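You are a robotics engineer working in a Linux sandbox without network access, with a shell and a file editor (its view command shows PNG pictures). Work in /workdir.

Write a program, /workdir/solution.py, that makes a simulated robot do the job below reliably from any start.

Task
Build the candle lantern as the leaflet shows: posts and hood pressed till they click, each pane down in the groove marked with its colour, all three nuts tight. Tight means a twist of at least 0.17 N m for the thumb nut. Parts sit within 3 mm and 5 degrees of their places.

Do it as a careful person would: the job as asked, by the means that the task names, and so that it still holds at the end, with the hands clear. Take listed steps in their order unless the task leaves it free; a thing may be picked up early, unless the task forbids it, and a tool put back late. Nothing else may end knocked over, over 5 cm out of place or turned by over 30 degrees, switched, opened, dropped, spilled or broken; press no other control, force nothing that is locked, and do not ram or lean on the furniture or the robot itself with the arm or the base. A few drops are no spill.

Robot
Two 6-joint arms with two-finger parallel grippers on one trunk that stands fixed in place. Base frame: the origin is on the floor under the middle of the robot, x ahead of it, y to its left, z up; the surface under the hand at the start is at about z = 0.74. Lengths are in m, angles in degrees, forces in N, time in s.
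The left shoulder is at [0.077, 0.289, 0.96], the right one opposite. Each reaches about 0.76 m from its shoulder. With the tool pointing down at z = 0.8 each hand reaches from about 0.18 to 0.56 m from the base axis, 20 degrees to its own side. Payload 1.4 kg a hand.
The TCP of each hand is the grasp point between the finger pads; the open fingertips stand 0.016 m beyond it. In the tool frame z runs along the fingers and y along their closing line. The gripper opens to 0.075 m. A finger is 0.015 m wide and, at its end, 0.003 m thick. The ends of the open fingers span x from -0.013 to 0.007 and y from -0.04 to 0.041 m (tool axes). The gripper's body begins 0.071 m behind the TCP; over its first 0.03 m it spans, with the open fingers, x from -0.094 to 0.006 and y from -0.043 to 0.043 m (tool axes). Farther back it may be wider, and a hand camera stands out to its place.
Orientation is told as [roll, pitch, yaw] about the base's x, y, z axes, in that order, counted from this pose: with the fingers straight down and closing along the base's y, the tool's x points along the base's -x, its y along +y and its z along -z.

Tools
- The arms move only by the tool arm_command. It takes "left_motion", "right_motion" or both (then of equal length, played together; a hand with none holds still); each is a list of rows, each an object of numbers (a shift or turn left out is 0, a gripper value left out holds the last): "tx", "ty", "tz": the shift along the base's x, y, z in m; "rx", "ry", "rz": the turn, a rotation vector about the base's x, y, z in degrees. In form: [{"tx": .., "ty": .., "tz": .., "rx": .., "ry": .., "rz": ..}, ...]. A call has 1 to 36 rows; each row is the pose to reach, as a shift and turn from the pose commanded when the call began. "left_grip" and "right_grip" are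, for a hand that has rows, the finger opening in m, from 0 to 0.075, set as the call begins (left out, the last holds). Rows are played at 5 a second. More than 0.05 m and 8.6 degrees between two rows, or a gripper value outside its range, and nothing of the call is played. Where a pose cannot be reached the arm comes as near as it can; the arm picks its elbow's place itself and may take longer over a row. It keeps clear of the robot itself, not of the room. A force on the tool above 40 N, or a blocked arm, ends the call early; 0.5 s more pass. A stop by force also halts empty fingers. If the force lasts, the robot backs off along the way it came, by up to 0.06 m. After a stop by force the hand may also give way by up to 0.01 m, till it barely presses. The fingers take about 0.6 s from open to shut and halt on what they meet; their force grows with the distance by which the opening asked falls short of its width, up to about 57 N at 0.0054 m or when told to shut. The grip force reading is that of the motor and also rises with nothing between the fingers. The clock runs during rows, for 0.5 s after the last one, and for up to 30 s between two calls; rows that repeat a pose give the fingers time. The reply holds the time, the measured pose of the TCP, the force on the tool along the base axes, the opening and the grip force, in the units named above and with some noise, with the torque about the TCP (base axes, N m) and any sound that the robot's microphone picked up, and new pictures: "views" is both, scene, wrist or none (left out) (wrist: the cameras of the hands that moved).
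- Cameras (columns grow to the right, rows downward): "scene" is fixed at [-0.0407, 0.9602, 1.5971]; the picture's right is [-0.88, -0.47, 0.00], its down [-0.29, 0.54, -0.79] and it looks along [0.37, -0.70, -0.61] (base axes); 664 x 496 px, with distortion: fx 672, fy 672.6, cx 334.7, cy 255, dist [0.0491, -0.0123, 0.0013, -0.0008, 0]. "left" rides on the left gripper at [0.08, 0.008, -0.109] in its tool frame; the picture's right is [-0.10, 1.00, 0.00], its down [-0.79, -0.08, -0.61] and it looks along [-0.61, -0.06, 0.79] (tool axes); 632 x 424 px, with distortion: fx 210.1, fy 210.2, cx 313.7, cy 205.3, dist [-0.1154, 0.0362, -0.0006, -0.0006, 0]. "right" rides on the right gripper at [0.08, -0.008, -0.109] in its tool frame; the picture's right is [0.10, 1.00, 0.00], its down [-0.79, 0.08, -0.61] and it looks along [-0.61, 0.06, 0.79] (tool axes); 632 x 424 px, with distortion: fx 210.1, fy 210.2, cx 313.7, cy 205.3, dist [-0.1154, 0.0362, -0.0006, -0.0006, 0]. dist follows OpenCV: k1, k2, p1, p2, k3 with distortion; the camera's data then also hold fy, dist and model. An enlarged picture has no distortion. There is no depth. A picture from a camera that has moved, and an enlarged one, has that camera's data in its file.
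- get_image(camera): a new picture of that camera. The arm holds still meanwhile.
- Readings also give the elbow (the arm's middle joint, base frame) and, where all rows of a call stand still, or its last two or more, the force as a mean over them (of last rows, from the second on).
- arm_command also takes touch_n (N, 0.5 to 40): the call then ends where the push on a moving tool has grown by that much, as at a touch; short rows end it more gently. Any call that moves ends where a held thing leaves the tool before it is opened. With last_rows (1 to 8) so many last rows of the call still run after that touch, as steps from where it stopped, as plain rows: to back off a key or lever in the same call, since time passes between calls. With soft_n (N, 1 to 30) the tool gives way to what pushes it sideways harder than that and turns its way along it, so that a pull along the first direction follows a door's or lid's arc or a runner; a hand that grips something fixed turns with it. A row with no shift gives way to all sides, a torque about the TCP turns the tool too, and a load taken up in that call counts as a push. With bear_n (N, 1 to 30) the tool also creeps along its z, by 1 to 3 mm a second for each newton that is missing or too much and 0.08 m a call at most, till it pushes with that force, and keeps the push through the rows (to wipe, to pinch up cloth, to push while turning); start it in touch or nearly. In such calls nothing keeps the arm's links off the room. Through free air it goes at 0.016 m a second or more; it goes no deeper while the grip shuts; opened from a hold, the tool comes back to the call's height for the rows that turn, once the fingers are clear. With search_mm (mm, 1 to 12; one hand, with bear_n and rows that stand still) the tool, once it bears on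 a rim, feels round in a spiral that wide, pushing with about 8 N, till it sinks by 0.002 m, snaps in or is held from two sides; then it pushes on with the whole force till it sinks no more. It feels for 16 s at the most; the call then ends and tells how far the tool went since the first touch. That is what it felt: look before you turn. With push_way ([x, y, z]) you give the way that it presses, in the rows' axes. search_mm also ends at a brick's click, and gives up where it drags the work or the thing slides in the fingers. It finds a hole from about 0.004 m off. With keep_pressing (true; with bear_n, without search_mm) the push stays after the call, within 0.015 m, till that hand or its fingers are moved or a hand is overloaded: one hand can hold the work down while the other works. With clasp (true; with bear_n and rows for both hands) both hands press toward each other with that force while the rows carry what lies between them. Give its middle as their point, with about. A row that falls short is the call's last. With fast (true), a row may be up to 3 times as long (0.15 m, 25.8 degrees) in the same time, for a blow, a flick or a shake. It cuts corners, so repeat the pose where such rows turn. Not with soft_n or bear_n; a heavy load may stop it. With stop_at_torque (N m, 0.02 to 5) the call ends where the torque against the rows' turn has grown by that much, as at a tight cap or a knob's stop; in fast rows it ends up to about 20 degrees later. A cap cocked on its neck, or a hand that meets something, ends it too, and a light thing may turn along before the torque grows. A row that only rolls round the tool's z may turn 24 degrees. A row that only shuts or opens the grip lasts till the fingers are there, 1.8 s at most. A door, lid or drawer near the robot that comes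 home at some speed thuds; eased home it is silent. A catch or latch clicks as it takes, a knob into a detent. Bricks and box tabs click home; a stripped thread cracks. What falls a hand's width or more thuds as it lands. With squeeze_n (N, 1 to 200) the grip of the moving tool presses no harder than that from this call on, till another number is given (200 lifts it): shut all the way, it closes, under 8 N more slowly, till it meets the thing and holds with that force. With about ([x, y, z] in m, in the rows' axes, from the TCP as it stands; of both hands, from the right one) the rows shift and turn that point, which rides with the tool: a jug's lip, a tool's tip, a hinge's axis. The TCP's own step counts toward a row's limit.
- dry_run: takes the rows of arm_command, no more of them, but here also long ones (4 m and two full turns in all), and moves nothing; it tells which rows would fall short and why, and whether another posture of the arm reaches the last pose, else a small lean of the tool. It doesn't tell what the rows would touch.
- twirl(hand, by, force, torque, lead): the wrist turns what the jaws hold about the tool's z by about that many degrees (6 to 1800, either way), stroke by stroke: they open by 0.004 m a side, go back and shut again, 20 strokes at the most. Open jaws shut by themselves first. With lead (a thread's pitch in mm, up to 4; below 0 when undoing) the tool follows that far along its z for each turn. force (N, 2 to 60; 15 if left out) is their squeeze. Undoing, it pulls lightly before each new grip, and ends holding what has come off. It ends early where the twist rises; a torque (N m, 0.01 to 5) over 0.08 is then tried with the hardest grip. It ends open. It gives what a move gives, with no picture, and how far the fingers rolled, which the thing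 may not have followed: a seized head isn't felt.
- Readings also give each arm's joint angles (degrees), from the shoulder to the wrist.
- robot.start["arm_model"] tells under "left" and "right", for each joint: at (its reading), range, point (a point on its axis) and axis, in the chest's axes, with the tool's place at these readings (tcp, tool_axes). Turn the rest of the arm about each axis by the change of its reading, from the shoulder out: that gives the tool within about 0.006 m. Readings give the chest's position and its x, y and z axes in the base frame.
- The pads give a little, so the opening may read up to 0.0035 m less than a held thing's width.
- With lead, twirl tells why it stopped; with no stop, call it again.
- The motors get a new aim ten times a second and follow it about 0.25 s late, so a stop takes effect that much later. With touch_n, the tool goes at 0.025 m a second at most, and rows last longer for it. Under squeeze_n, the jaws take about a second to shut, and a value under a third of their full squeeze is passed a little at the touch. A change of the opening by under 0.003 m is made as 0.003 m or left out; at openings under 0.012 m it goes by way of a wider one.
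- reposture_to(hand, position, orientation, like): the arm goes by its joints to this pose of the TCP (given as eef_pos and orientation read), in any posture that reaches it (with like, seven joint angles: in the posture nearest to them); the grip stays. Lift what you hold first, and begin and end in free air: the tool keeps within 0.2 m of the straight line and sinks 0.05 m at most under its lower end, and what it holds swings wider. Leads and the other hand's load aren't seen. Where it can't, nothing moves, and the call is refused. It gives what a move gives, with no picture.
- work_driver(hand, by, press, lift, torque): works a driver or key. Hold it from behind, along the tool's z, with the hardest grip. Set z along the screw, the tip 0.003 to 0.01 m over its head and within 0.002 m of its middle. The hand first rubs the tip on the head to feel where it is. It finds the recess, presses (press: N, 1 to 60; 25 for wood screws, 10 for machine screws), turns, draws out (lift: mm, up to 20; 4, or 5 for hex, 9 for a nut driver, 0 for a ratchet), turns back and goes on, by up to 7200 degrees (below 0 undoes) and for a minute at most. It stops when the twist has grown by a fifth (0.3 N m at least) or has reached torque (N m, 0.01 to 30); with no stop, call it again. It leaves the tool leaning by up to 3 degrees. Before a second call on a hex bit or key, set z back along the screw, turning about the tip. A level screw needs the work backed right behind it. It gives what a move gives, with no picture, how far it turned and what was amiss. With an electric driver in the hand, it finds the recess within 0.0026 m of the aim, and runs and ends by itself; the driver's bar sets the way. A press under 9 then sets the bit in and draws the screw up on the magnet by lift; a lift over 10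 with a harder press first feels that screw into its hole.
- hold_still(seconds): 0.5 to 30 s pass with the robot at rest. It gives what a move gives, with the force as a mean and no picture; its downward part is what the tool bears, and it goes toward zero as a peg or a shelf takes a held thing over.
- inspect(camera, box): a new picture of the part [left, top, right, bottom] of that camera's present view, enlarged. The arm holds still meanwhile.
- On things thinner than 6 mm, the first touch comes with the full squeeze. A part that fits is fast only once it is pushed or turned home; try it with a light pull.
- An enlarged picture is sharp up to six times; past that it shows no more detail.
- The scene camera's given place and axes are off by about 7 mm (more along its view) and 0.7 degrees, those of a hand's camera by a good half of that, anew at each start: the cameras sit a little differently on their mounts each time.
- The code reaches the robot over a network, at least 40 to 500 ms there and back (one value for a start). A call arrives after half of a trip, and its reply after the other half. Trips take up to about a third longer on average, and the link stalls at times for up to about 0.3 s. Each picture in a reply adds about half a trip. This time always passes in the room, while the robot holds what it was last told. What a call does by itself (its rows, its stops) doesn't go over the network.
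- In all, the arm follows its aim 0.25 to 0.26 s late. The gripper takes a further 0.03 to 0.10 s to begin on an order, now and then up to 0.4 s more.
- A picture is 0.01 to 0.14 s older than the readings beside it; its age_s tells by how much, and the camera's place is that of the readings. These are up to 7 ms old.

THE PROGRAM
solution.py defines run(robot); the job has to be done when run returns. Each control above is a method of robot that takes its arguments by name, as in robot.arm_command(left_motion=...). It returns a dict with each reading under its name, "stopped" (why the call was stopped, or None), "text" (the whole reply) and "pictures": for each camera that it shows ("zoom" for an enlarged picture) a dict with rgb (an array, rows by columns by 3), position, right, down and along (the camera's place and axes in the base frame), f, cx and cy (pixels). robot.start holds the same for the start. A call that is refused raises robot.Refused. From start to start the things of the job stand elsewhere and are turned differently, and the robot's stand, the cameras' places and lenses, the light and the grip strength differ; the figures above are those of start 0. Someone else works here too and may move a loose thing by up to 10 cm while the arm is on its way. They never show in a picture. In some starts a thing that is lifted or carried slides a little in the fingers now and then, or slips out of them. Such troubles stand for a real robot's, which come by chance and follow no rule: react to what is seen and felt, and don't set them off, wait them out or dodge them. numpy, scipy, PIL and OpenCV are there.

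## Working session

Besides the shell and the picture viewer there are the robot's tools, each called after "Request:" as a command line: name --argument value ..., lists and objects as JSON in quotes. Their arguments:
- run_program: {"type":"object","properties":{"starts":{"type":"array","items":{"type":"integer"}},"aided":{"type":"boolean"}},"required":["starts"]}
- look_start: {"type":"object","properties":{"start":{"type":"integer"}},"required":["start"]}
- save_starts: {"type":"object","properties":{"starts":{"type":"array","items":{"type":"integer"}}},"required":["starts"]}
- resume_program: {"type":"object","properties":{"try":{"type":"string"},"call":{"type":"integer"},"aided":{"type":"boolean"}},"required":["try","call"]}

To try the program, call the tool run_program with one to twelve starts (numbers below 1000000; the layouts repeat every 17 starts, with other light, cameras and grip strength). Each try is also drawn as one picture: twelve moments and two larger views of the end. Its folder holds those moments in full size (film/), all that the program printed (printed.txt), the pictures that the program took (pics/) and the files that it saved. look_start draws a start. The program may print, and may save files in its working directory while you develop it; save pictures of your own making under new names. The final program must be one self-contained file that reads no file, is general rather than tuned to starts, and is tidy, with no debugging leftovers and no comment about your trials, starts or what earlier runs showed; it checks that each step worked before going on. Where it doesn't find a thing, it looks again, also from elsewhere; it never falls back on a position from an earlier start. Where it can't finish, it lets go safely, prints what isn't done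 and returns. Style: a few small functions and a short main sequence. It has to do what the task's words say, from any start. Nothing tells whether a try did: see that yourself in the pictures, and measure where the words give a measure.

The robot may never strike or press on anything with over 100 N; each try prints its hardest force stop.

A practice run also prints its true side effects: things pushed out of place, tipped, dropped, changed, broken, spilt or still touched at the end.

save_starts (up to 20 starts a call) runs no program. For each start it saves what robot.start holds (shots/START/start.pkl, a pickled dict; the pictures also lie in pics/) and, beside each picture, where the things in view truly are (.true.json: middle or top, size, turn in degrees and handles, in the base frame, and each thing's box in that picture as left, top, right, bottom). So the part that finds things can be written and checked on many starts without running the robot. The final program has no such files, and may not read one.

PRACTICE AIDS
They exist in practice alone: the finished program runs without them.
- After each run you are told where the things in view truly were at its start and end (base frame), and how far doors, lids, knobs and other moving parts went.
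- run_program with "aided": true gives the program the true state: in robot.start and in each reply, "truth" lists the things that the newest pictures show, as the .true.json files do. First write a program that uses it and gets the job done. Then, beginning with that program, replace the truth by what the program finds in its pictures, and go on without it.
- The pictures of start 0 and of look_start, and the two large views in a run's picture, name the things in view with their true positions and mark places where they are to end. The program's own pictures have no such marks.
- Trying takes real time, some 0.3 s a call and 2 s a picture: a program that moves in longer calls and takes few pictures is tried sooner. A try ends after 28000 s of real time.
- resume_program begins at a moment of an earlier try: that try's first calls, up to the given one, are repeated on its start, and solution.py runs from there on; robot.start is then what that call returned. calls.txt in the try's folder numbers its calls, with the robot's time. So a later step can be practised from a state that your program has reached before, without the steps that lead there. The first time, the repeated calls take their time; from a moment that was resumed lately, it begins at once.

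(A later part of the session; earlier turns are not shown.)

```bash
cd /workdir; ls; ls src dev runs; wc -l src/*.py; cat build.sh; cat src/a_geometry.py src/b_shapes.py
```

```text
__pycache__
build.sh
dev
exp1.py
exp2.py
exp3.py
exp4.py
exp5.py
pics
runs
shots
solution.py
src
start0
tmp
dev:
__pycache__
bundle.py
cal2.py
exph.py
kin.py
kin0.py
lib.py
m1.py
m2.py
m3.py
m4.py
m5.py
m6.py
m7.py
m8.py
p1.py
p2.py
p3.py
p4.py
p5.py
p6.py
p7.py
see.py
t1.py
vis.py

runs:
002_start3
003_start2
004_start10
004_start2
004_start3
004_start4
005_start2
005_start3
006_start2
007_start10
007_start3
007_start4
008_start3
008_start4
009_start3
009_start4

src:
a_geometry.py
b_shapes.py
c_vision.py
d_arm.py
e_cell.py
f_survey.py
y_dev.py
z_exp.py
  110 src/a_geometry.py
  237 src/b_shapes.py
  177 src/c_vision.py
  256 src/d_arm.py
  224 src/e_cell.py
  156 src/f_survey.py
   55 src/y_dev.py
   13 src/z_exp.py
 1228 total
#!/bin/bash
cd /workdir/src
if [ "$1" = final ]; then cat [a-w]_*.py > ../solution.py; else cat [a-w]_*.py y_dev.py > ../dev/lib.py; cat ../dev/lib.py ${1:-z_exp.py} > ../solution.py; fi
python3 -m py_compile ../solution.py
"""Build the candle lantern.

Every part is known as a wire model that is fitted to the edges in the pictures.  The same fits
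calibrate the arms.  One hand carries a part, while its own camera and that of the other hand
line the part up with its place, and see afterwards that it sits there.
"""
import functools
import itertools
from dataclasses import dataclass

import cv2
import numpy as np
from scipy.spatial import ConvexHull
from scipy.spatial.transform import Rotation

TABLE = 0.74
UP = np.array([0.0, 0.0, 1.0])
DOWN = np.diag([-1.0, 1.0, -1.0])
DEGREE = np.pi / 180


class Trouble(Exception):
    """A step did not work out."""


# ---------------------------------------------------------------- poses (4 x 4 matrices)

def norm(v):
    return np.linalg.norm(v, axis=-1)


def unit(v):
    return v / norm(v)[..., None]


def spin(vector):
    return cv2.Rodrigues(np.asarray(vector, float))[0]


def spin_vector(matrix):
    return cv2.Rodrigues(np.ascontiguousarray(matrix[:3, :3]))[0][:, 0]


def pose(position=(0, 0, 0), axes=np.eye(3)):
    result = np.eye(4)
    result[:3, :3], result[:3, 3] = axes, position
    return result


def turned(degrees):
    return pose(axes=spin(UP * degrees * DEGREE))


def standing(position, degrees=0):
    return pose((*position[:2], TABLE)) @ turned(degrees)


def raised(place, height):
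    return pose(UP * height) @ place


def heading(vector):
    return np.arctan2(vector[1], vector[0]) / DEGREE


def inverse(place):
    return pose(-place[:3, 3] @ place[:3, :3], place[:3, :3].T)


def apply(place, points):
    return points @ place[:3, :3].T + place[:3, 3]


def nudge(place, step):
    """The place after a shift and turn (six numbers) along its own axes."""
    return place @ pose(step[:3], spin(step[3:]))


def gap(start, end):
    """The nudge that leads from one place to another."""
    change = inverse(start) @ end
    return np.r_[change[:3, 3], spin_vector(change)]


def carry(place):
    """The matrix that tells a small nudge of a place in the axes that the place is given in."""
    (x, y, z), axes = place[:3, 3], place[:3, :3]
    result = np.zeros((6, 6))
    result[:3, :3] = result[3:, 3:] = axes
    result[:3, 3:] = np.array([(0, -z, y), (z, 0, -x), (-y, x, 0)]) @ axes
    return result


def line(start, end, step=0.01, degrees=4):
    """Evenly spaced places on the straight way, without the first."""
    change = gap(start, end)
    count = int(max(norm(change[:3]) / step, norm(change[3:]) / DEGREE / degrees)) + 1
    return [nudge(start, change * (k + 1) / count) for k in range(count)]


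def doubt(across, height, lean, turn):
    """How far a pose may be off (m and degrees), as the columns of a matrix of nudges."""
    return np.diag([across, across, height, lean * DEGREE, lean * DEGREE, turn * DEGREE])


def joined(*doubts):
    values, vectors = np.linalg.eigh(sum(d @ d.T for d in doubts))
    return vectors * np.sqrt(np.maximum(values, 1e-14))


# ---------------------------------------------------------------- wire models

class Solid:
    """A convex body, by its corners and its faces (normal and offset)."""

    def __init__(self, corners, faces):
        self.corners, self.faces = corners, faces
        self.middle = corners.mean(0)
        self.radius = norm(corners - self.middle).max()

    def at(self, place):
        return Solid(apply(place, self.corners), self.faces @ inverse(place))


class Shape:
    """Edges (point, direction, side seen from), cones, solids and points on the skin."""

    def __init__(self, edges=np.zeros((0, 3, 3)), cones=(), solids=(), skin=np.zeros((0, 3))):
        self.edges, self.cones, self.solids, self.skin = edges, list(cones), list(solids), skin

    def __add__(self, other):
        return Shape(np.r_[self.edges, other.edges], self.cones + other.cones,
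                     self.solids + other.solids, np.r_[self.skin, other.skin])

    def at(self, place):
        edges = self.edges @ place[:3, :3].T
        edges[:, 0] += place[:3, 3]
        return Shape(edges, [(apply(place, ends), radii) for ends, radii in self.cones],
                     [s.at(place) for s in self.solids], apply(place, self.skin))

    def around(self, radius, angles):
        return sum((self.at(turned(a) @ pose((radius, 0, 0))) for a in angles), Shape())

    def outline(self, eye):
        """Points and directions of the edges that face the eye, and of the cones' contours."""
        edges = self.edges[((eye - self.edges[:, 0]) * self.edges[:, 2]).sum(1) >= 0]
        points, ways = [edges[:, 0]], [edges[:, 1]]
        for (a, b), (r0, r1) in self.cones:
            axis = unit(b - a)
            height = (eye - a) @ axis
            out = eye - a - axis * height
            cosine = (r0 + (r1 - r0) * height / norm(b - a)) / norm(out)
            aside = np.cross(axis, unit(out)) * np.sqrt(max(0, 1 - cosine ** 2))
            for side in (1, -1) if abs(cosine) < 1 else ():
                way = cosine * unit(out) + side * aside
                points.append(spaced(a + r0 * way, b + r1 * way, 0.003))
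                ways.append(np.tile(unit(points[-1][1] - points[-1][0]), (len(points[-1]), 1)))
        return np.concatenate(points), np.concatenate(ways)


def hidden(points, eye, solids):
    """Which of the points lie behind one of the solids."""
    result = np.zeros(len(points), bool)
    rays = unit(points - eye)
    for body in solids:
        middle = body.middle - eye
        near = np.flatnonzero(middle @ middle - (rays @ middle) ** 2 < body.radius ** 2)
        if len(near):
            a = points[near] @ body.faces[:, :3].T + body.faces[:, 3] + 0.00025
            b = body.faces[:, :3] @ eye + body.faces[:, 3] + 0.00025
            t = a / np.where(a == b, 1e-12, a - b)
            result[near] |= np.where(b < a, t, 0).max(1, initial=0) < np.where(b >= a, t, 1).min(1, initial=1)
    return result


def spaced(a, b, step):
    count = max(2, round(norm(b - a) / step))
    return a + (b - a) * ((np.arange(count) + 0.5) / count)[:, None]


def polygon(count, radius, z):
    angles = np.arange(count) * 2 * np.pi / count
    return np.c_[radius * np.cos(angles), radius * np.sin(angles), np.full(count, z)]


def oblong(x, y, z):
    return np.array([(x, y, z), (-x, y, z), (-x, -y, z), (x, -y, z)], float)


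def strokes(starts, ends, step=0.003):
    return Shape(np.array([(point, unit(b - a), (0, 0, 0))
                           for a, b in zip(starts, ends) for point in spaced(a, b, step)]))


def loop(corners, step=0.003):
    return strokes(corners, np.roll(corners, -1, 0), step)


def ring(radius, z, inside=False, step=0.002):
    """A circle; one inside a hole shows from the far side only."""
    points = polygon(max(16, round(2 * np.pi * radius / step)), radius, z)
    out = points * (1, 1, 0) / radius
    return Shape(np.stack([points, np.cross(UP, out), (UP - out) * inside], 1))


def solid(*corners):
    corners = np.concatenate(corners).astype(float)
    hull = ConvexHull(corners)
    skin = []
    for a, b, c in corners[hull.simplices]:
        n = int(max(norm(b - a), norm(c - a), norm(c - b)) / 0.004) + 1
        i, j = np.triu_indices(n + 1)
        skin.append(a + np.outer(i, b - c) / n + np.outer(j, c - a) / n)
    skin = np.concatenate(skin)
    keep = np.unique(np.round(skin / (0.006, 0.006, 0.003)), axis=0, return_index=True)[1]
    return Shape(solids=[Solid(corners, np.unique(hull.equations.round(7), axis=0))], skin=skin[keep])


def block(low, high):
    return solid(list(itertools.product(*zip(low, high))))


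def cage(lower, upper, step=0.003):
    return loop(lower, step) + loop(upper, step) + strokes(lower, upper, step)


def prism(lower, upper, step=0.003):
    return cage(lower, upper, step) + solid(lower, upper)


def cone(r0, z0, r1, z1):
    contour = Shape(cones=[(np.outer((z0, z1), UP), (r0, r1))])
    return contour + solid(polygon(16, r0, z0), polygon(16, r1, z1))


def tube(radius, z0, z1):
    return cone(radius, z0, radius, z1)


def drum(radius, z0, z1):
    return tube(radius, z0, z1) + ring(radius, z0) + ring(radius, z1)


# ---------------------------------------------------------------- the parts of the kit

CORNERS, SIDES = range(0, 360, 60), range(30, 360, 60)
RODS, POST_HOLES = CORNERS[::2], CORNERS[1::2]
CORNER_RADIUS, GROOVE_RADIUS, MARK_RADIUS = 0.074, 0.0641, 0.0738
ROD_TOP, PITCH = 0.149, 0.036


def slots(z):
    mouth = loop(oblong(0.0041, 0.0286, z), 0.004) + loop(oblong(0.0021, 0.0266, z - 0.002), 0.004)
    return mouth.around(GROOVE_RADIUS, SIDES)


def base_shape():
    plate = cage(polygon(6, 0.0918, 0), polygon(6, 0.0918, 0.016))
    plate += Shape(solids=solid(polygon(6, 0.0918, 0), polygon(6, 0.0918, 0.014)).solids,
                   skin=solid(polygon(6, 0.0918, 0), polygon(6, 0.0918, 0.016)).skin)
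    recess = ring(0.0275, 0.016) + ring(0.0264, 0.0141, True)
    mark = loop(oblong(0.004, 0.015, 0.0161), 0.002)
    hole = ring(0.00615, 0.016) + ring(0.0048, 0.0144, True)
    rod = tube(0.00287, 0.016, 0.148) + ring(0.0024, 0.1487)
    return (plate + recess + slots(0.016) + mark.around(MARK_RADIUS, SIDES)
            + hole.around(CORNER_RADIUS, POST_HOLES) + rod.around(CORNER_RADIUS, RODS))


def frame_shape():
    def bar(height):
        return solid(*[polygon(6, r, z)[:2] for r in (0.0623, 0.092) for z in (0, height)])

    rims = cage(polygon(6, 0.092, 0), polygon(6, 0.092, 0.012))
    rims += loop(polygon(6, 0.0623, 0)) + loop(polygon(6, 0.0623, 0.012))
    bars = Shape(solids=bar(0.0098).solids, skin=bar(0.012).skin).around(0, CORNERS)
    hole = ring(0.0054, 0.012) + ring(0.0038, 0.0104, True)
    return rims + bars + slots(0.012) + hole.around(CORNER_RADIUS, CORNERS)


def roof_shape():
    plate = prism(polygon(6, 0.092, 0.0128), polygon(6, 0.092, 0.0145))
    hip = prism(polygon(6, 0.048, 0.0145), polygon(6, 0.0189, 0.036))
    chimney = tube(0.0159, 0.036, 0.056) + ring(0.0159, 0.056) + tube(0.0123, 0.056, 0.0647)
    return plate + hip + chimney + ring(0.0109, 0.066) + ring(0.0036, 0.0145).around(CORNER_RADIUS, RODS)


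def cup_shape():
    wall = Shape(cones=tube(0.0253, 0, 0.018).cones, solids=tube(0.0253, 0, 0.015).solids,
                 skin=tube(0.0253, 0, 0.018).skin)
    return wall + ring(0.0253, 0) + ring(0.0253, 0.018) + ring(0.0231, 0.018) + ring(0.021, 0.0151, True)


def hood_shape():
    eye = Shape(skin=tube(0.012, 0.028, 0.053).skin)
    return tube(0.0172, 0, 0.017) + ring(0.0172, 0) + ring(0.0222, 0.0172) + cone(0.0222, 0.0172, 0.004, 0.028) + eye


@dataclass(frozen=True)
class Grip:
    """Where to take a part: the point between the pads, and how far that lies past the TCP."""
    point: tuple
    bite: float
    width: float
    yaws: range = range(0, 360, 15)


@dataclass(frozen=True, eq=False)
class Kind:
    """A sort of part.  It looks the same after a turn by its period; a round one has none."""
    name: str
    shape: Shape
    hue: float
    period: int
    grips: tuple = ()


def corner(angle, radius, z):
    return turned(angle) @ pose((radius, 0, z))


BRASS, COPPER, WALNUT, BEECH, GLASS, WAX = 0.66, 0.27, 0.36, 0.58, -1, -2
BASE = Kind('base', base_shape(), WALNUT, 120,
            tuple(Grip(tuple(corner(a, CORNER_RADIUS, 0.09)[:3, 3]), 0.005, 0.006) for a in RODS))
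CUP = Kind('cup', cup_shape(), BRASS, 0, (Grip((0, 0, 0.015), 0.01, 0.0506),))
CANDLE = Kind('candle', tube(0.0198, 0.001, 0.0605) + ring(0.0198, 0.001) + ring(0.0188, 0.062)
              + tube(0.001, 0.062, 0.07), WAX, 0, (Grip((0, 0, 0.048), 0.005, 0.04),))
SLEEVE = Kind('sleeve', drum(0.00644, 0, 0.096) + ring(0.0055, 0.096), BRASS, 0,
              (Grip((0, 0, 0.084), 0.005, 0.013),))
POST = Kind('post', drum(0.00644, 0.009, 0.105) + tube(0.0029, 0.105, 0.1135) + ring(0.0018, 0.115)
            + tube(0.0044, 0.001, 0.009), BRASS, 0, (Grip((0, 0, 0.093), 0.005, 0.013),))
FRAME = Kind('frame', frame_shape(), WALNUT, 60,
             tuple(Grip(tuple(corner(a, 0.0668, 0.01)[:3, 3]), 0.011, 0.0257, range(a - 90, a + 91, 180))
                   for a in SIDES))
PANE = Kind('pane', prism(oblong(0.0015, 0.026, 0), oblong(0.0015, 0.026, 0.125)), GLASS, 180,
            (Grip((0, 0, 0.123), 0.011, 0.003, range(-90, 91, 180)),))
ROOF = Kind('roof', roof_shape(), COPPER, 120, (Grip((0, 0, 0.051), 0.007, 0.032),))
NUT = Kind('nut', tube(0.0123, 0.0045, 0.013) + ring(0.0123, 0.0045) + ring(0.0119, 0.014) + ring(0.0038, 0.014),
           BRASS, 0, (Grip((0, 0, 0.011), 0.01, 0.025),))
HOOD = Kind('hood', hood_shape(), COPPER, 0, (Grip((0, 0, 0.0172), 0.006, 0.0445),))
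POST_RACK = Kind('post rack', prism(oblong(0.0245, 0.112, 0), oblong(0.0245, 0.112, 0.0155), 0.005), BEECH, 360)
PANE_RACK = Kind('pane rack', prism(oblong(0.111, 0.0367, 0), oblong(0.111, 0.0367, 0.025), 0.005), BEECH, 180)
RACKED = {
    POST_RACK: [(POST, pose((0, (k + 0.5) * PITCH, 0.007))) for k in range(3)]
               + [(SLEEVE, pose((0, -(k + 0.5) * PITCH, 0.016))) for k in range(3)],
    PANE_RACK: [(PANE, pose(((k - 2.5) * PITCH, 0, 0.006))) for k in range(6)]}
```

```bash
cd /workdir; cat src/c_vision.py src/d_arm.py
```

```text
# ---------------------------------------------------------------- fitting wire models to pictures

class View:
    """An enlarged picture, the place of its camera, and the robot's own solids in it."""

    def __init__(self, picture, camera):
        self.focal, self.centre = picture['f'], np.array([picture['cx'], picture['cy']])
        self.light = cv2.GaussianBlur((picture['rgb'].astype('f4') / 255) ** 2, (0, 0), 0.8)
        self.size = np.array(self.light.shape[1::-1])
        self.camera, self.posture = camera, camera.posture(picture)
        self.place, self.hiders, self.maps = camera.placed(self.posture)[0], [], {}

    def project(self, points):
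        seen = apply(inverse(self.place), points)
        return seen[..., :2] / np.maximum(seen[..., 2:], 0.01) * self.focal + self.centre

    def shows(self, pixels):
        return ((pixels > 3) & (pixels < self.size - 4)).all(-1)

    def gather(self, maps, layers, points):
        """The values of maps (of any scale) at points; 0 outside the picture."""
        pixels = self.project(points)
        index = ((pixels + 0.5) * maps.shape[2] / self.size[0]).astype(int)
        index = np.clip(index, 0, np.array(maps.shape[:0:-1]) - 1)
        return maps[layers, index[..., 1], index[..., 0]] * self.shows(pixels)

    def edge_maps(self, blur):
        """Blurred maps of the edges' strength, for eight directions."""
        if blur not in self.maps:
            scale = 1 if blur < 4 else 0.5
            image = cv2.resize(255 * np.sqrt(self.light), None, fx=scale, fy=scale, interpolation=cv2.INTER_AREA)
            gx, gy = (cv2.Sobel(image, -1, *order, scale=1 / 8) for order in ((1, 0), (0, 1)))
            xx, yy, xy = (np.einsum('ijk,ijk->ij', a, b) for a, b in ((gx, gx), (gy, gy), (gx, gy)))
            power, angle = (xx + yy) / (image.mean(2) + 30) ** 2, np.arctan2(2 * xy, xx - yy)
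            layers = (power / (power + 0.08 ** 2) * np.exp(6 * np.cos(angle - k * np.pi / 4) - 6) for k in range(8))
            layers = (cv2.GaussianBlur(cv2.GaussianBlur(m, (0, 0), 1) ** 2, (0, 0), blur * scale) for m in layers)
            self.maps[blur] = np.sqrt(np.array(list(layers)) * blur * scale)
        return self.maps[blur]

    def tint(self, hue):
        """A map of how well each pixel's colour goes with a material."""
        colour = np.sqrt(self.light)
        colour *= 0.5 / np.median(colour[::4, ::4], (0, 1))
        red, green, blue = colour.transpose(2, 0, 1)
        strength = (colour.max(2) - colour.min(2)) / (colour.max(2) + 0.05)
        if hue == WAX:
            return np.clip(1.5 - 5 * strength, 0, 1) * np.clip(5 * green - 1, 0, 1)
        if hue == GLASS:
            return np.clip(5 * strength - 0.7, 0, 1)
        shade = (green - blue) / np.maximum(red - blue, 0.01)
        return np.clip(5 * strength - 0.7, 0, 1) * np.exp(-((shade - hue) / 0.3) ** 2)

    def crossings(self, pixels, normals, reach):
        """Offsets and strengths of the picture's edges along short lines through pixels."""
        steps = np.arange(-reach - 2, reach + 2.1, 0.5)
        spots = pixels[:, None] + steps[:, None] * normals[:, None]
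        along = normals[:, None, ::-1] * (1, -1)
        profile = sum(cv2.remap(self.light, (spots + k * along).astype('f4'), None, cv2.INTER_LINEAR,
                                borderMode=cv2.BORDER_REPLICATE) for k in (-1.5, 0, 1.5)) / 3
        slope, level = norm(profile[:, 2:] - profile[:, :-2]), profile[:, 2:-2].mean(2) + 1e-4
        a, b, c = slope[:, :-2], slope[:, 1:-1], slope[:, 2:]
        power, peak = (b / (2 * level + 0.235 * np.sqrt(level))) ** 2, (b > a) & (b >= c)
        offsets = steps[2:-2] + 0.25 * (a - c) / np.minimum(a - 2 * b + c, -1e-6)
        return offsets * peak, power / (power + 0.08 ** 2) * peak


class Outline:
    """The edge points of a shape that one view shows."""

    def __init__(self, view, shape, place, hiders=()):
        eye = view.place[:3, 3]
        self.view = view
        self.points, self.ways = shape.outline(apply(inverse(place), eye))
        spots = apply(place, self.points)
        keep = view.shows(view.project(spots)) & ((spots - eye) @ view.place[:3, 2] > 0.02)
        keep &= abs((unit(spots - eye) * (self.ways @ place[:3, :3].T)).sum(1)) < 0.98
        keep[keep] &= ~hidden(self.points[keep], apply(inverse(place), eye), shape.solids)
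        keep[keep] &= ~hidden(spots[keep], eye, [*hiders, *view.hiders])
        self.points, self.ways = self.points[keep], self.ways[keep]

    def drawn(self, place):
        """Pixels, the edges' normals there, and how the pixels move as the place is nudged."""
        view, local = self.view, inverse(self.view.place) @ place
        seen = apply(local, self.points)
        slopes = (local[:2, :3] - seen[:, :2, None] / seen[:, 2:, None] * local[2, :3]) * view.focal / seen[:, 2:, None]
        normals = unit(np.einsum('nij,nj->ni', slopes, self.ways))[:, ::-1] * (1, -1)
        slopes = np.concatenate([slopes, np.cross(self.points[:, None], slopes)], 2)
        return view.project(apply(place, self.points)), normals, slopes

    def sample(self, place, count):
        """Some of the points, with the layer of the edge maps that each belongs to."""
        some = np.random.default_rng(0).permutation(len(self.points))[:count]
        normals = self.drawn(place)[1][some]
        return self.points[some], np.round(np.arctan2(normals[:, 1], normals[:, 0]) * 8 / np.pi).astype(int) % 8

    def measure(self, place, width):
        """For each point: the slope of its offset, the offset of the nearest edge, and a weight."""
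        pixels, normals, slopes = self.drawn(place)
        offsets, strengths = self.view.crossings(pixels, normals, int(2.5 * width) + 1)
        weights = strengths ** 2 * np.exp(-0.5 * (offsets / width) ** 2)
        best = np.arange(len(pixels)), weights.argmax(1)
        return np.einsum('ni,nij->nj', normals, slopes), offsets[best], weights[best]


@dataclass
class Fit:
    """A fitted place, how firmly the pictures hold it, and the share of the edges that they show."""
    place: np.ndarray
    firmness: np.ndarray
    quality: float


def outlines(views, shape, place, hiders):
    found = [Outline(view, shape, place, hiders) for view in views]
    return [outline for outline in found if len(outline.points) >= 12]


def search(traces, place, spread):
    """Try random places within the spread, from coarse to fine, and return the best."""
    random = np.random.default_rng(0)
    samples = [trace.sample(place, 200 // len(traces)) for trace in traces]
    motion = np.concatenate([trace.drawn(place)[2] for trace in traces]) @ spread
    _, reach, ways = np.linalg.svd(motion.reshape(-1, 6) / np.sqrt(len(motion)), full_matrices=False)
    best, scatter = np.zeros((1, 6)), 1.2 * np.eye(6)
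    for blur in [b for b in (12, 12, 6, 6, 3, 3, 1.5, 1.5) if b <= max(norm(reach) / 2, 3)]:
        tries = np.r_[best, random.choice(best, 1000) + random.normal(size=(1000, 6)) @ scatter]
        steps = tries @ spread.T
        turns = Rotation.from_rotvec(steps[:, 3:]).as_matrix().transpose(0, 2, 1)
        score = sum(trace.view.gather(trace.view.edge_maps(blur), layers,
                                      apply(place, points @ turns + steps[:, None, :3])).sum(1)
                    for trace, (points, layers) in zip(traces, samples))
        best = tries[np.argsort(0.004 * (tries ** 2).sum(1) - score / (score.max() + 1e-9))[:30]]
        scatter = np.minimum(0.7 * blur / (reach + 1e-9), 0.5)[:, None] * ways
    return nudge(place, spread @ best[0])


def fit(views, shape, guess, spread, hiders=()):
    """The place near the guess where the shape's edges lie on those of the pictures."""
    traces = outlines(views, shape, guess, hiders)
    place = search(traces, guess, spread) if traces else guess
    step = np.linalg.solve(spread, gap(guess, place))
    for widths in ((3, 2, 1.5), (1.5, 1, 1, 1)):
        traces = outlines(views, shape, place, hiders)
        if not traces:
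            return Fit(guess, np.zeros((6, 6)), 0)
        for width in widths:
            slopes, offsets, weights = map(np.concatenate, zip(*[t.measure(place, width) for t in traces]))
            pull = slopes.T * weights / (1.5 * width) ** 2
            step += np.linalg.solve(spread.T @ pull @ slopes @ spread + np.eye(6), spread.T @ pull @ offsets - step)
            place = nudge(guess, spread @ step)
    return Fit(place, pull @ slopes, weights.mean())


def scan(view, shape, hue, starts, spots, hiders):
    """The likeliest places of a shape, as one of the starts moved to one of the spots."""
    tint, skin = view.tint(hue)[None], shape.skin[::len(shape.skin) // 40 + 1]
    spots = spots[view.shows(view.project(spots)) & ~hidden(spots + 0.01 * UP, view.place[:3, 3], hiders)]
    if not len(spots):
        return []
    scores = np.array([view.gather(tint, 0, spots[:, None] + apply(start, skin)).mean(1) for start in starts])
    scores[scores < 0.5 * scores.max()] = 0
    patches = np.unique(np.round(spots / 0.1), axis=0, return_inverse=True)[1].ravel()
    for start, score in zip(starts, scores):
        for patch in np.unique(patches[score > 0]):
            near = (patches == patch) & (score > 0)
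            place = pose(spots[near].mean(0)) @ start
            points, layers = Outline(view, shape, place).sample(place, 120)
            edges = view.gather(view.edge_maps(3), layers, spots[near, None] + apply(start, points))
            score[near] *= edges.sum(1) / (len(points) + 10)
    places = []
    while len(places) < 4 and scores.max() > 0.02:
        k, spot = np.unravel_index(scores.argmax(), scores.shape)
        places.append(pose(spots[spot]) @ starts[k])
        scores[:, norm(spots - spots[spot]) < 0.022] = 0
    return places


# ---------------------------------------------------------------- cameras and arms

LINKS = np.array([(0, 0, 0), (0.02, 0, 0), (0, 0, 0.264), (0.245, 0, 0.06), (0, 0, -0.074), (0, 0, 0)])
TOOL = pose((-0.044, 0, -0.1663), DOWN)
AXES = np.eye(3)[[2, 1, 1, 1, 0, 2]]
UPPER_ARM, FOREARM, STRAIGHT = 0.264, np.hypot(0.245, 0.06), -np.arctan2(0.245, 0.06)
LOWEST = np.array([-110, -80, STRAIGHT / DEGREE + 12, -172, -80, -112]) * DEGREE
HIGHEST = np.array([110, 110, 78, -8, 80, 112]) * DEGREE
MASSES = np.array([0, 1.47, 0.98, 0.47, 0.4, 0.65])
CENTRES = np.array([(0, 0, 0, 1), (0, 0, 0.13, 1), (0.12, 0, 0.055, 1), (0, 0, -0.055, 1), (0, 0, 0, 1),
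                    (0, 0, -0.08, 1)])
STIFFNESS = np.array([80, 80, 80, 10, 10, 10])
WIDE = 0.075

# A joint's true angle differs from its reading by an offset, by sag and slack under its load, by
# play as the motor pulls and by a gain.  The shoulder and the camera sit a little off as well.
USUAL_ERRORS = np.r_[[0] * 6, 0, 0.0007, 0.0007, 0.005, 0.006, 0, [0] * 6,
                     -0.0028, -0.0007, -0.0002, -0.0003, -0.0008, -0.0007, [0] * 18]
ERROR_SIZES = np.r_[[0.02] * 3, [0.05] * 3, 1e-6, 0.001, 0.0015, 0.005, 0.008, 1e-6,
                    [1e-6] * 3, 0.002, 0.002, 1e-6, [0.0005] * 6, [0.006] * 6,
                    [0.003] * 3, [0.006] * 3, 0.003, 0.003, 0.006, [0.007] * 3]


def chain(shoulder, angles):
    """The places of the six joints and of the tool."""
    places = [shoulder]
    for link, axis, angle in zip(LINKS, AXES, angles):
        places.append(places[-1] @ pose(link, spin(axis * angle)))
    return np.array(places[1:] + [places[-1] @ TOOL])


def unchain(shoulder, tool):
    """The joint angles for a place of the tool; out of reach the elbow is straight."""
    wrist = inverse(shoulder) @ tool @ inverse(TOOL)
    x, y, z = wrist[:3, 3]
    swing = np.arctan2(y, x)
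    axes = spin(-swing * UP) @ wrist[:3, :3]
    pitch = np.arctan2(axes[0, 2], axes[2, 2])
    out, up = np.hypot(x, y) - 0.02 + 0.074 * np.sin(pitch), z + 0.074 * np.cos(pitch)
    bend = np.arccos(np.clip((out ** 2 + up ** 2 - UPPER_ARM ** 2 - FOREARM ** 2) / (2 * UPPER_ARM * FOREARM), -1, 1))
    lean = np.arctan2(out, up) - np.arctan2(FOREARM * np.sin(bend), UPPER_ARM + FOREARM * np.cos(bend))
    return np.array([swing, lean, bend + STRAIGHT, pitch - lean - bend - STRAIGHT,
                     -np.arcsin(np.clip(axes[1, 2], -1, 1)), np.arctan2(axes[1, 0], axes[1, 1])])


def joint_axes(places):
    return np.einsum('nij,nj->ni', places[:6, :3, :3], AXES)


def joint_loads(places):
    """The torques that the arm's weight puts on the joints."""
    moments = np.einsum('nij,nj->ni', places[:6, :2], CENTRES) * MASSES[:, None]
    levers = np.cumsum(moments[::-1], 0)[::-1] - np.cumsum(MASSES[::-1])[::-1, None] * places[:6, :2, 3]
    axes = joint_axes(places)
    return 9.81 * (levers[:, 0] * axes[:, 1] - levers[:, 1] * axes[:, 0])


def pointing(point, yaw, tilt, bite=0.0):
    """The tool at a point, leaning from straight down by tilt toward the heading yaw."""
    return pose(point) @ turned(yaw) @ pose(axes=spin((0, -tilt * DEGREE, 0)) @ DOWN) @ pose((0, 0, -bite))


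def camera_place(picture):
    left, _, right = np.linalg.svd(np.c_[picture['right'], picture['down'], picture['along']])
    return pose(picture['position'], left @ right)


@functools.lru_cache(None)
def hand_shape(opening):
    """Tips (2), fingers (4), body, motor, camera and its strut as solids in the tool's axes."""
    levels = [(0.016, -0.005, 0.003), (-0.012, -0.031, 0.008), (-0.05, -0.069, 0.024), (-0.075, -0.1, 0.037)]
    shape = Shape()
    for pair, side in itertools.product(zip(levels, levels[1:]), (1, -1)):
        shape += solid([(x, side * (opening / 2 + y), z)
                        for z, back, thickness in pair for x in (0.007, back) for y in (0, thickness)])
    camera = block((-0.012, -0.019, -0.024), (0.012, 0.019, 0)).at(pose((0.08, 0, -0.109), spin((0, -0.66, 0))))
    return (shape + block((-0.096, -0.055, -0.105), (0.008, 0.055, -0.071))
            + block((-0.08, -0.036, -0.21), (-0.008, 0.036, -0.105))
            + camera + block((-0.02, -0.012, -0.137), (0.085, 0.012, -0.118)))


def finger_shape(opening):
    """The edges of the fingers as their own camera sees them."""
    outer = np.array([(0.0068, 0.0031, 0.014), (0.007, 0.0076, -0.012), (0.0071, 0.0226, -0.048)])
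    inner = np.array([(-0.0055, 0, 0.014), (-0.0172, 0.0001, 0.0016), (-0.0549, 0.0027, -0.04)])
    end = np.array([(0.0065, 0.0002, 0.016), (0.0065, 0.002, 0.016)])
    edges = sum((strokes(p[:-1], p[1:], 0.0015) for p in (outer, inner, end, end)), Shape()).edges
    edges[:, 0, 1] += opening / 2
    return Shape(np.r_[edges, edges * (1, -1, 1)])


class Camera:
    """The fixed camera, with what is known of how far it sits from its given place."""

    def __init__(self, robot, name):
        self.robot, self.name, self.lens = robot, name, robot.start['pictures'][name]
        self.mount = camera_place(self.lens)
        self.expect(np.zeros(6), np.array([0.005, 0.005, 0.01, 0.01, 0.01, 0.01]))

    def expect(self, usual, sizes):
        self.usual, self.sizes, self.errors, self.spread = usual, sizes, usual.copy(), np.diag(sizes)

    def given_place(self):
        return self.mount

    def posture(self, picture=None):
        return None

    def placed(self, posture):
        """The camera's true place, and how it moves with each of the errors."""
        place = nudge(self.mount, self.errors)
        return place, carry(place)

    def look(self, point, radius):
        """An enlarged picture of what lies within a radius of a point."""
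        centre = apply(inverse(self.placed(self.posture())[0]), point)
        rays = (centre[:2] + radius * np.array([(1, 0), (-1, 0), (0, 1), (0, -1)])) / max(centre[2], 0.03)
        square = np.minimum((rays ** 2).sum(1, keepdims=True), 3)
        k1, k2 = self.lens['dist'][:2]
        pixels = rays * (1 + k1 * square + k2 * square ** 2) * self.lens['f'] + (self.lens['cx'], self.lens['cy'])
        size = np.array(self.lens['rgb'].shape[1::-1])
        low = np.clip(pixels.min(0), 0, size - 60)
        box = np.r_[low, np.clip(pixels.max(0), low + 60, size)].astype(int).tolist()
        return View(self.robot.inspect(camera=self.name, box=box)['pictures']['zoom'], self)


class Arm(Camera):
    """An arm and its camera.  Angles are as read; places are true ones."""

    def __init__(self, robot, name):
        super().__init__(robot, name)
        self.expect(USUAL_ERRORS, ERROR_SIZES)
        self.side = 1 if name == 'left' else -1
        self.shoulder = pose(np.add(robot.start['chest position'], (0.06, 0.3 * self.side, 0)).round(3))
        self.read(robot.start)
        self.mount = inverse(chain(self.shoulder, self.angles)[-1]) @ self.mount
        self.friction, self.droop = np.array([0.3, 0.6, 0.6, 0.6, 0.4, 0.3]) * DEGREE, np.zeros(6)
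        self.children = []
        self.take_over()

    def read(self, reply):
        self.reply = reply
        axes = Rotation.from_euler('xyz', reply[self.name + '_orientation'], degrees=True).as_matrix() @ DOWN
        self.angles = unchain(self.shoulder, pose(reply[self.name + '_eef_pos'], axes))
        self.opening = reply[self.name + '_grip_width']

    def take_over(self):
        """Command the pose that the arm stands in, so that the command is known."""
        self.aim, reply = self.angles, self.reply
        self.read(self.robot.reposture_to(hand=self.name, position=list(reply[self.name + '_eef_pos']),
                                          orientation=list(reply[self.name + '_orientation']),
                                          like=list(reply[self.name + '_joint angles'])))

    def causes(self, angles, lag=np.zeros(6)):
        loads = joint_loads(chain(self.shoulder, angles))
        return np.array([np.ones(6), loads, np.tanh(loads / 0.05), np.clip(lag / 0.004, -1, 1),
                         angles - (0, 0.5, 0, -1.2, 0, 0)])

    def slip(self, causes):
        return (self.errors[:30].reshape(5, 6) * causes).sum(0)

    def places(self, angles, lag=np.zeros(6)):
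        return chain(nudge(self.shoulder, self.errors[30:36]), angles + self.slip(self.causes(angles, lag)))

    @property
    def place(self):
        return self.places(*self.posture())[-1]

    def posture(self, picture=None):
        angles = unchain(self.shoulder, camera_place(picture) @ inverse(self.mount)) if picture else self.angles
        return angles, self.aim - angles

    def placed(self, posture):
        places = self.places(*posture)
        place, axes = places[-1] @ nudge(self.mount, self.errors[36:]), joint_axes(places)
        screws = np.c_[np.cross(places[:6, :3, 3], axes), axes].T
        return place, np.hstack([screws * cause for cause in self.causes(*posture)]
                                + [carry(self.shoulder), carry(place)])

    def solve(self, tool):
        """The angles that bring the tool to a place, or None."""
        true = angles = unchain(nudge(self.shoulder, self.errors[30:36]), tool)
        if true[2] < STRAIGHT + 5 * DEGREE:
            return None
        for _ in range(2):
            angles = true - self.slip(self.causes(angles))
        return angles if (angles > LOWEST).all() and (angles < HIGHEST).all() else None

    def shape(self):
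        return hand_shape(round(self.opening, 3)).at(self.place)

    def command(self, rows, **options):
        reply = self.robot.arm_command(**{self.name + '_motion': rows}, **options)
        self.read(reply)
        if reply['stopped']:
            self.take_over()
            raise Trouble(reply['stopped'])
        return 'click' in reply['text']

    def play(self, aims, opening=None):
        """Command these angles one after the other.  Returns whether a click was heard."""
        aims, tools = [self.aim, *aims], [chain(self.shoulder, a)[-1] for a in (self.aim, *aims)]
        k, clicked = 1, False
        while k < len(aims):
            change = gap(tools[k - 1], tools[k])
            if norm(change[:3]) < 0.045 and norm(change[3:]) < 8.4 * DEGREE:
                k += 1
            else:
                aims.insert(k, (aims[k - 1] + aims[k]) / 2)
                tools.insert(k, chain(self.shoulder, aims[k])[-1])
        for k in range(0, len(aims) - 1, 36):
            start, *rest = tools[k:k + 37]
            rows = [np.r_[t[:3, 3] - start[:3, 3], spin_vector(t @ inverse(start)) / DEGREE] for t in rest]
            self.aim = aims[k + len(rest)]
            clicked |= self.command([dict(zip(('tx', 'ty', 'tz', 'rx', 'ry', 'rz'), r.tolist())) for r in rows],
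                                    **({} if opening is None else {self.name + '_grip': min(opening, WIDE)}))
        return clicked

    def leading(self, path):
        """Aims for a path of angles that lead each joint by its friction, and the last lead."""
        lead, last, aims = np.clip((self.aim - self.angles - self.droop) / self.friction, -1, 1), self.angles, []
        for angles in path:
            lead, last = np.clip(lead + (angles - last) / (0.12 * DEGREE), -1, 1), angles
            aims.append(angles + self.droop + lead * self.friction)
        return aims, lead

    def glide(self, path, opening=None):
        """Follow a path of angles through free air, and learn from where the arm comes to rest."""
        aims, lead = self.leading(path)
        self.play(aims + aims[-1:], opening)
        miss = np.clip(path[-1] - self.angles, -0.01, 0.01)
        self.droop = self.droop + 0.25 * miss
        self.friction = np.clip(self.friction + 0.15 * miss * lead, 0.1 * DEGREE, 1.5 * DEGREE)

    def way(self, tools):
        path = [self.solve(tool) for tool in tools]
        if any(angles is None for angles in path):
            raise Trouble('out of reach')
        return path

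    def move(self, tool, step=0.012):
        self.glide(self.way(line(self.place, tool, step)))

    def bearing(self, angles, point, force, twist=0.0):
        """How far the aim must lie beyond the angles to press down at a point and twist to the left."""
        places = self.places(angles)
        axes = joint_axes(places)
        return (-force * np.cross(axes, point - places[:6, :3, 3])[:, 2] + twist * axes[:, 2]) / STIFFNESS

    def relax(self):
        self.play([self.angles + self.droop])

    def grip(self, opening):
        self.command([{}], **{self.name + '_grip': min(opening, WIDE)})
```

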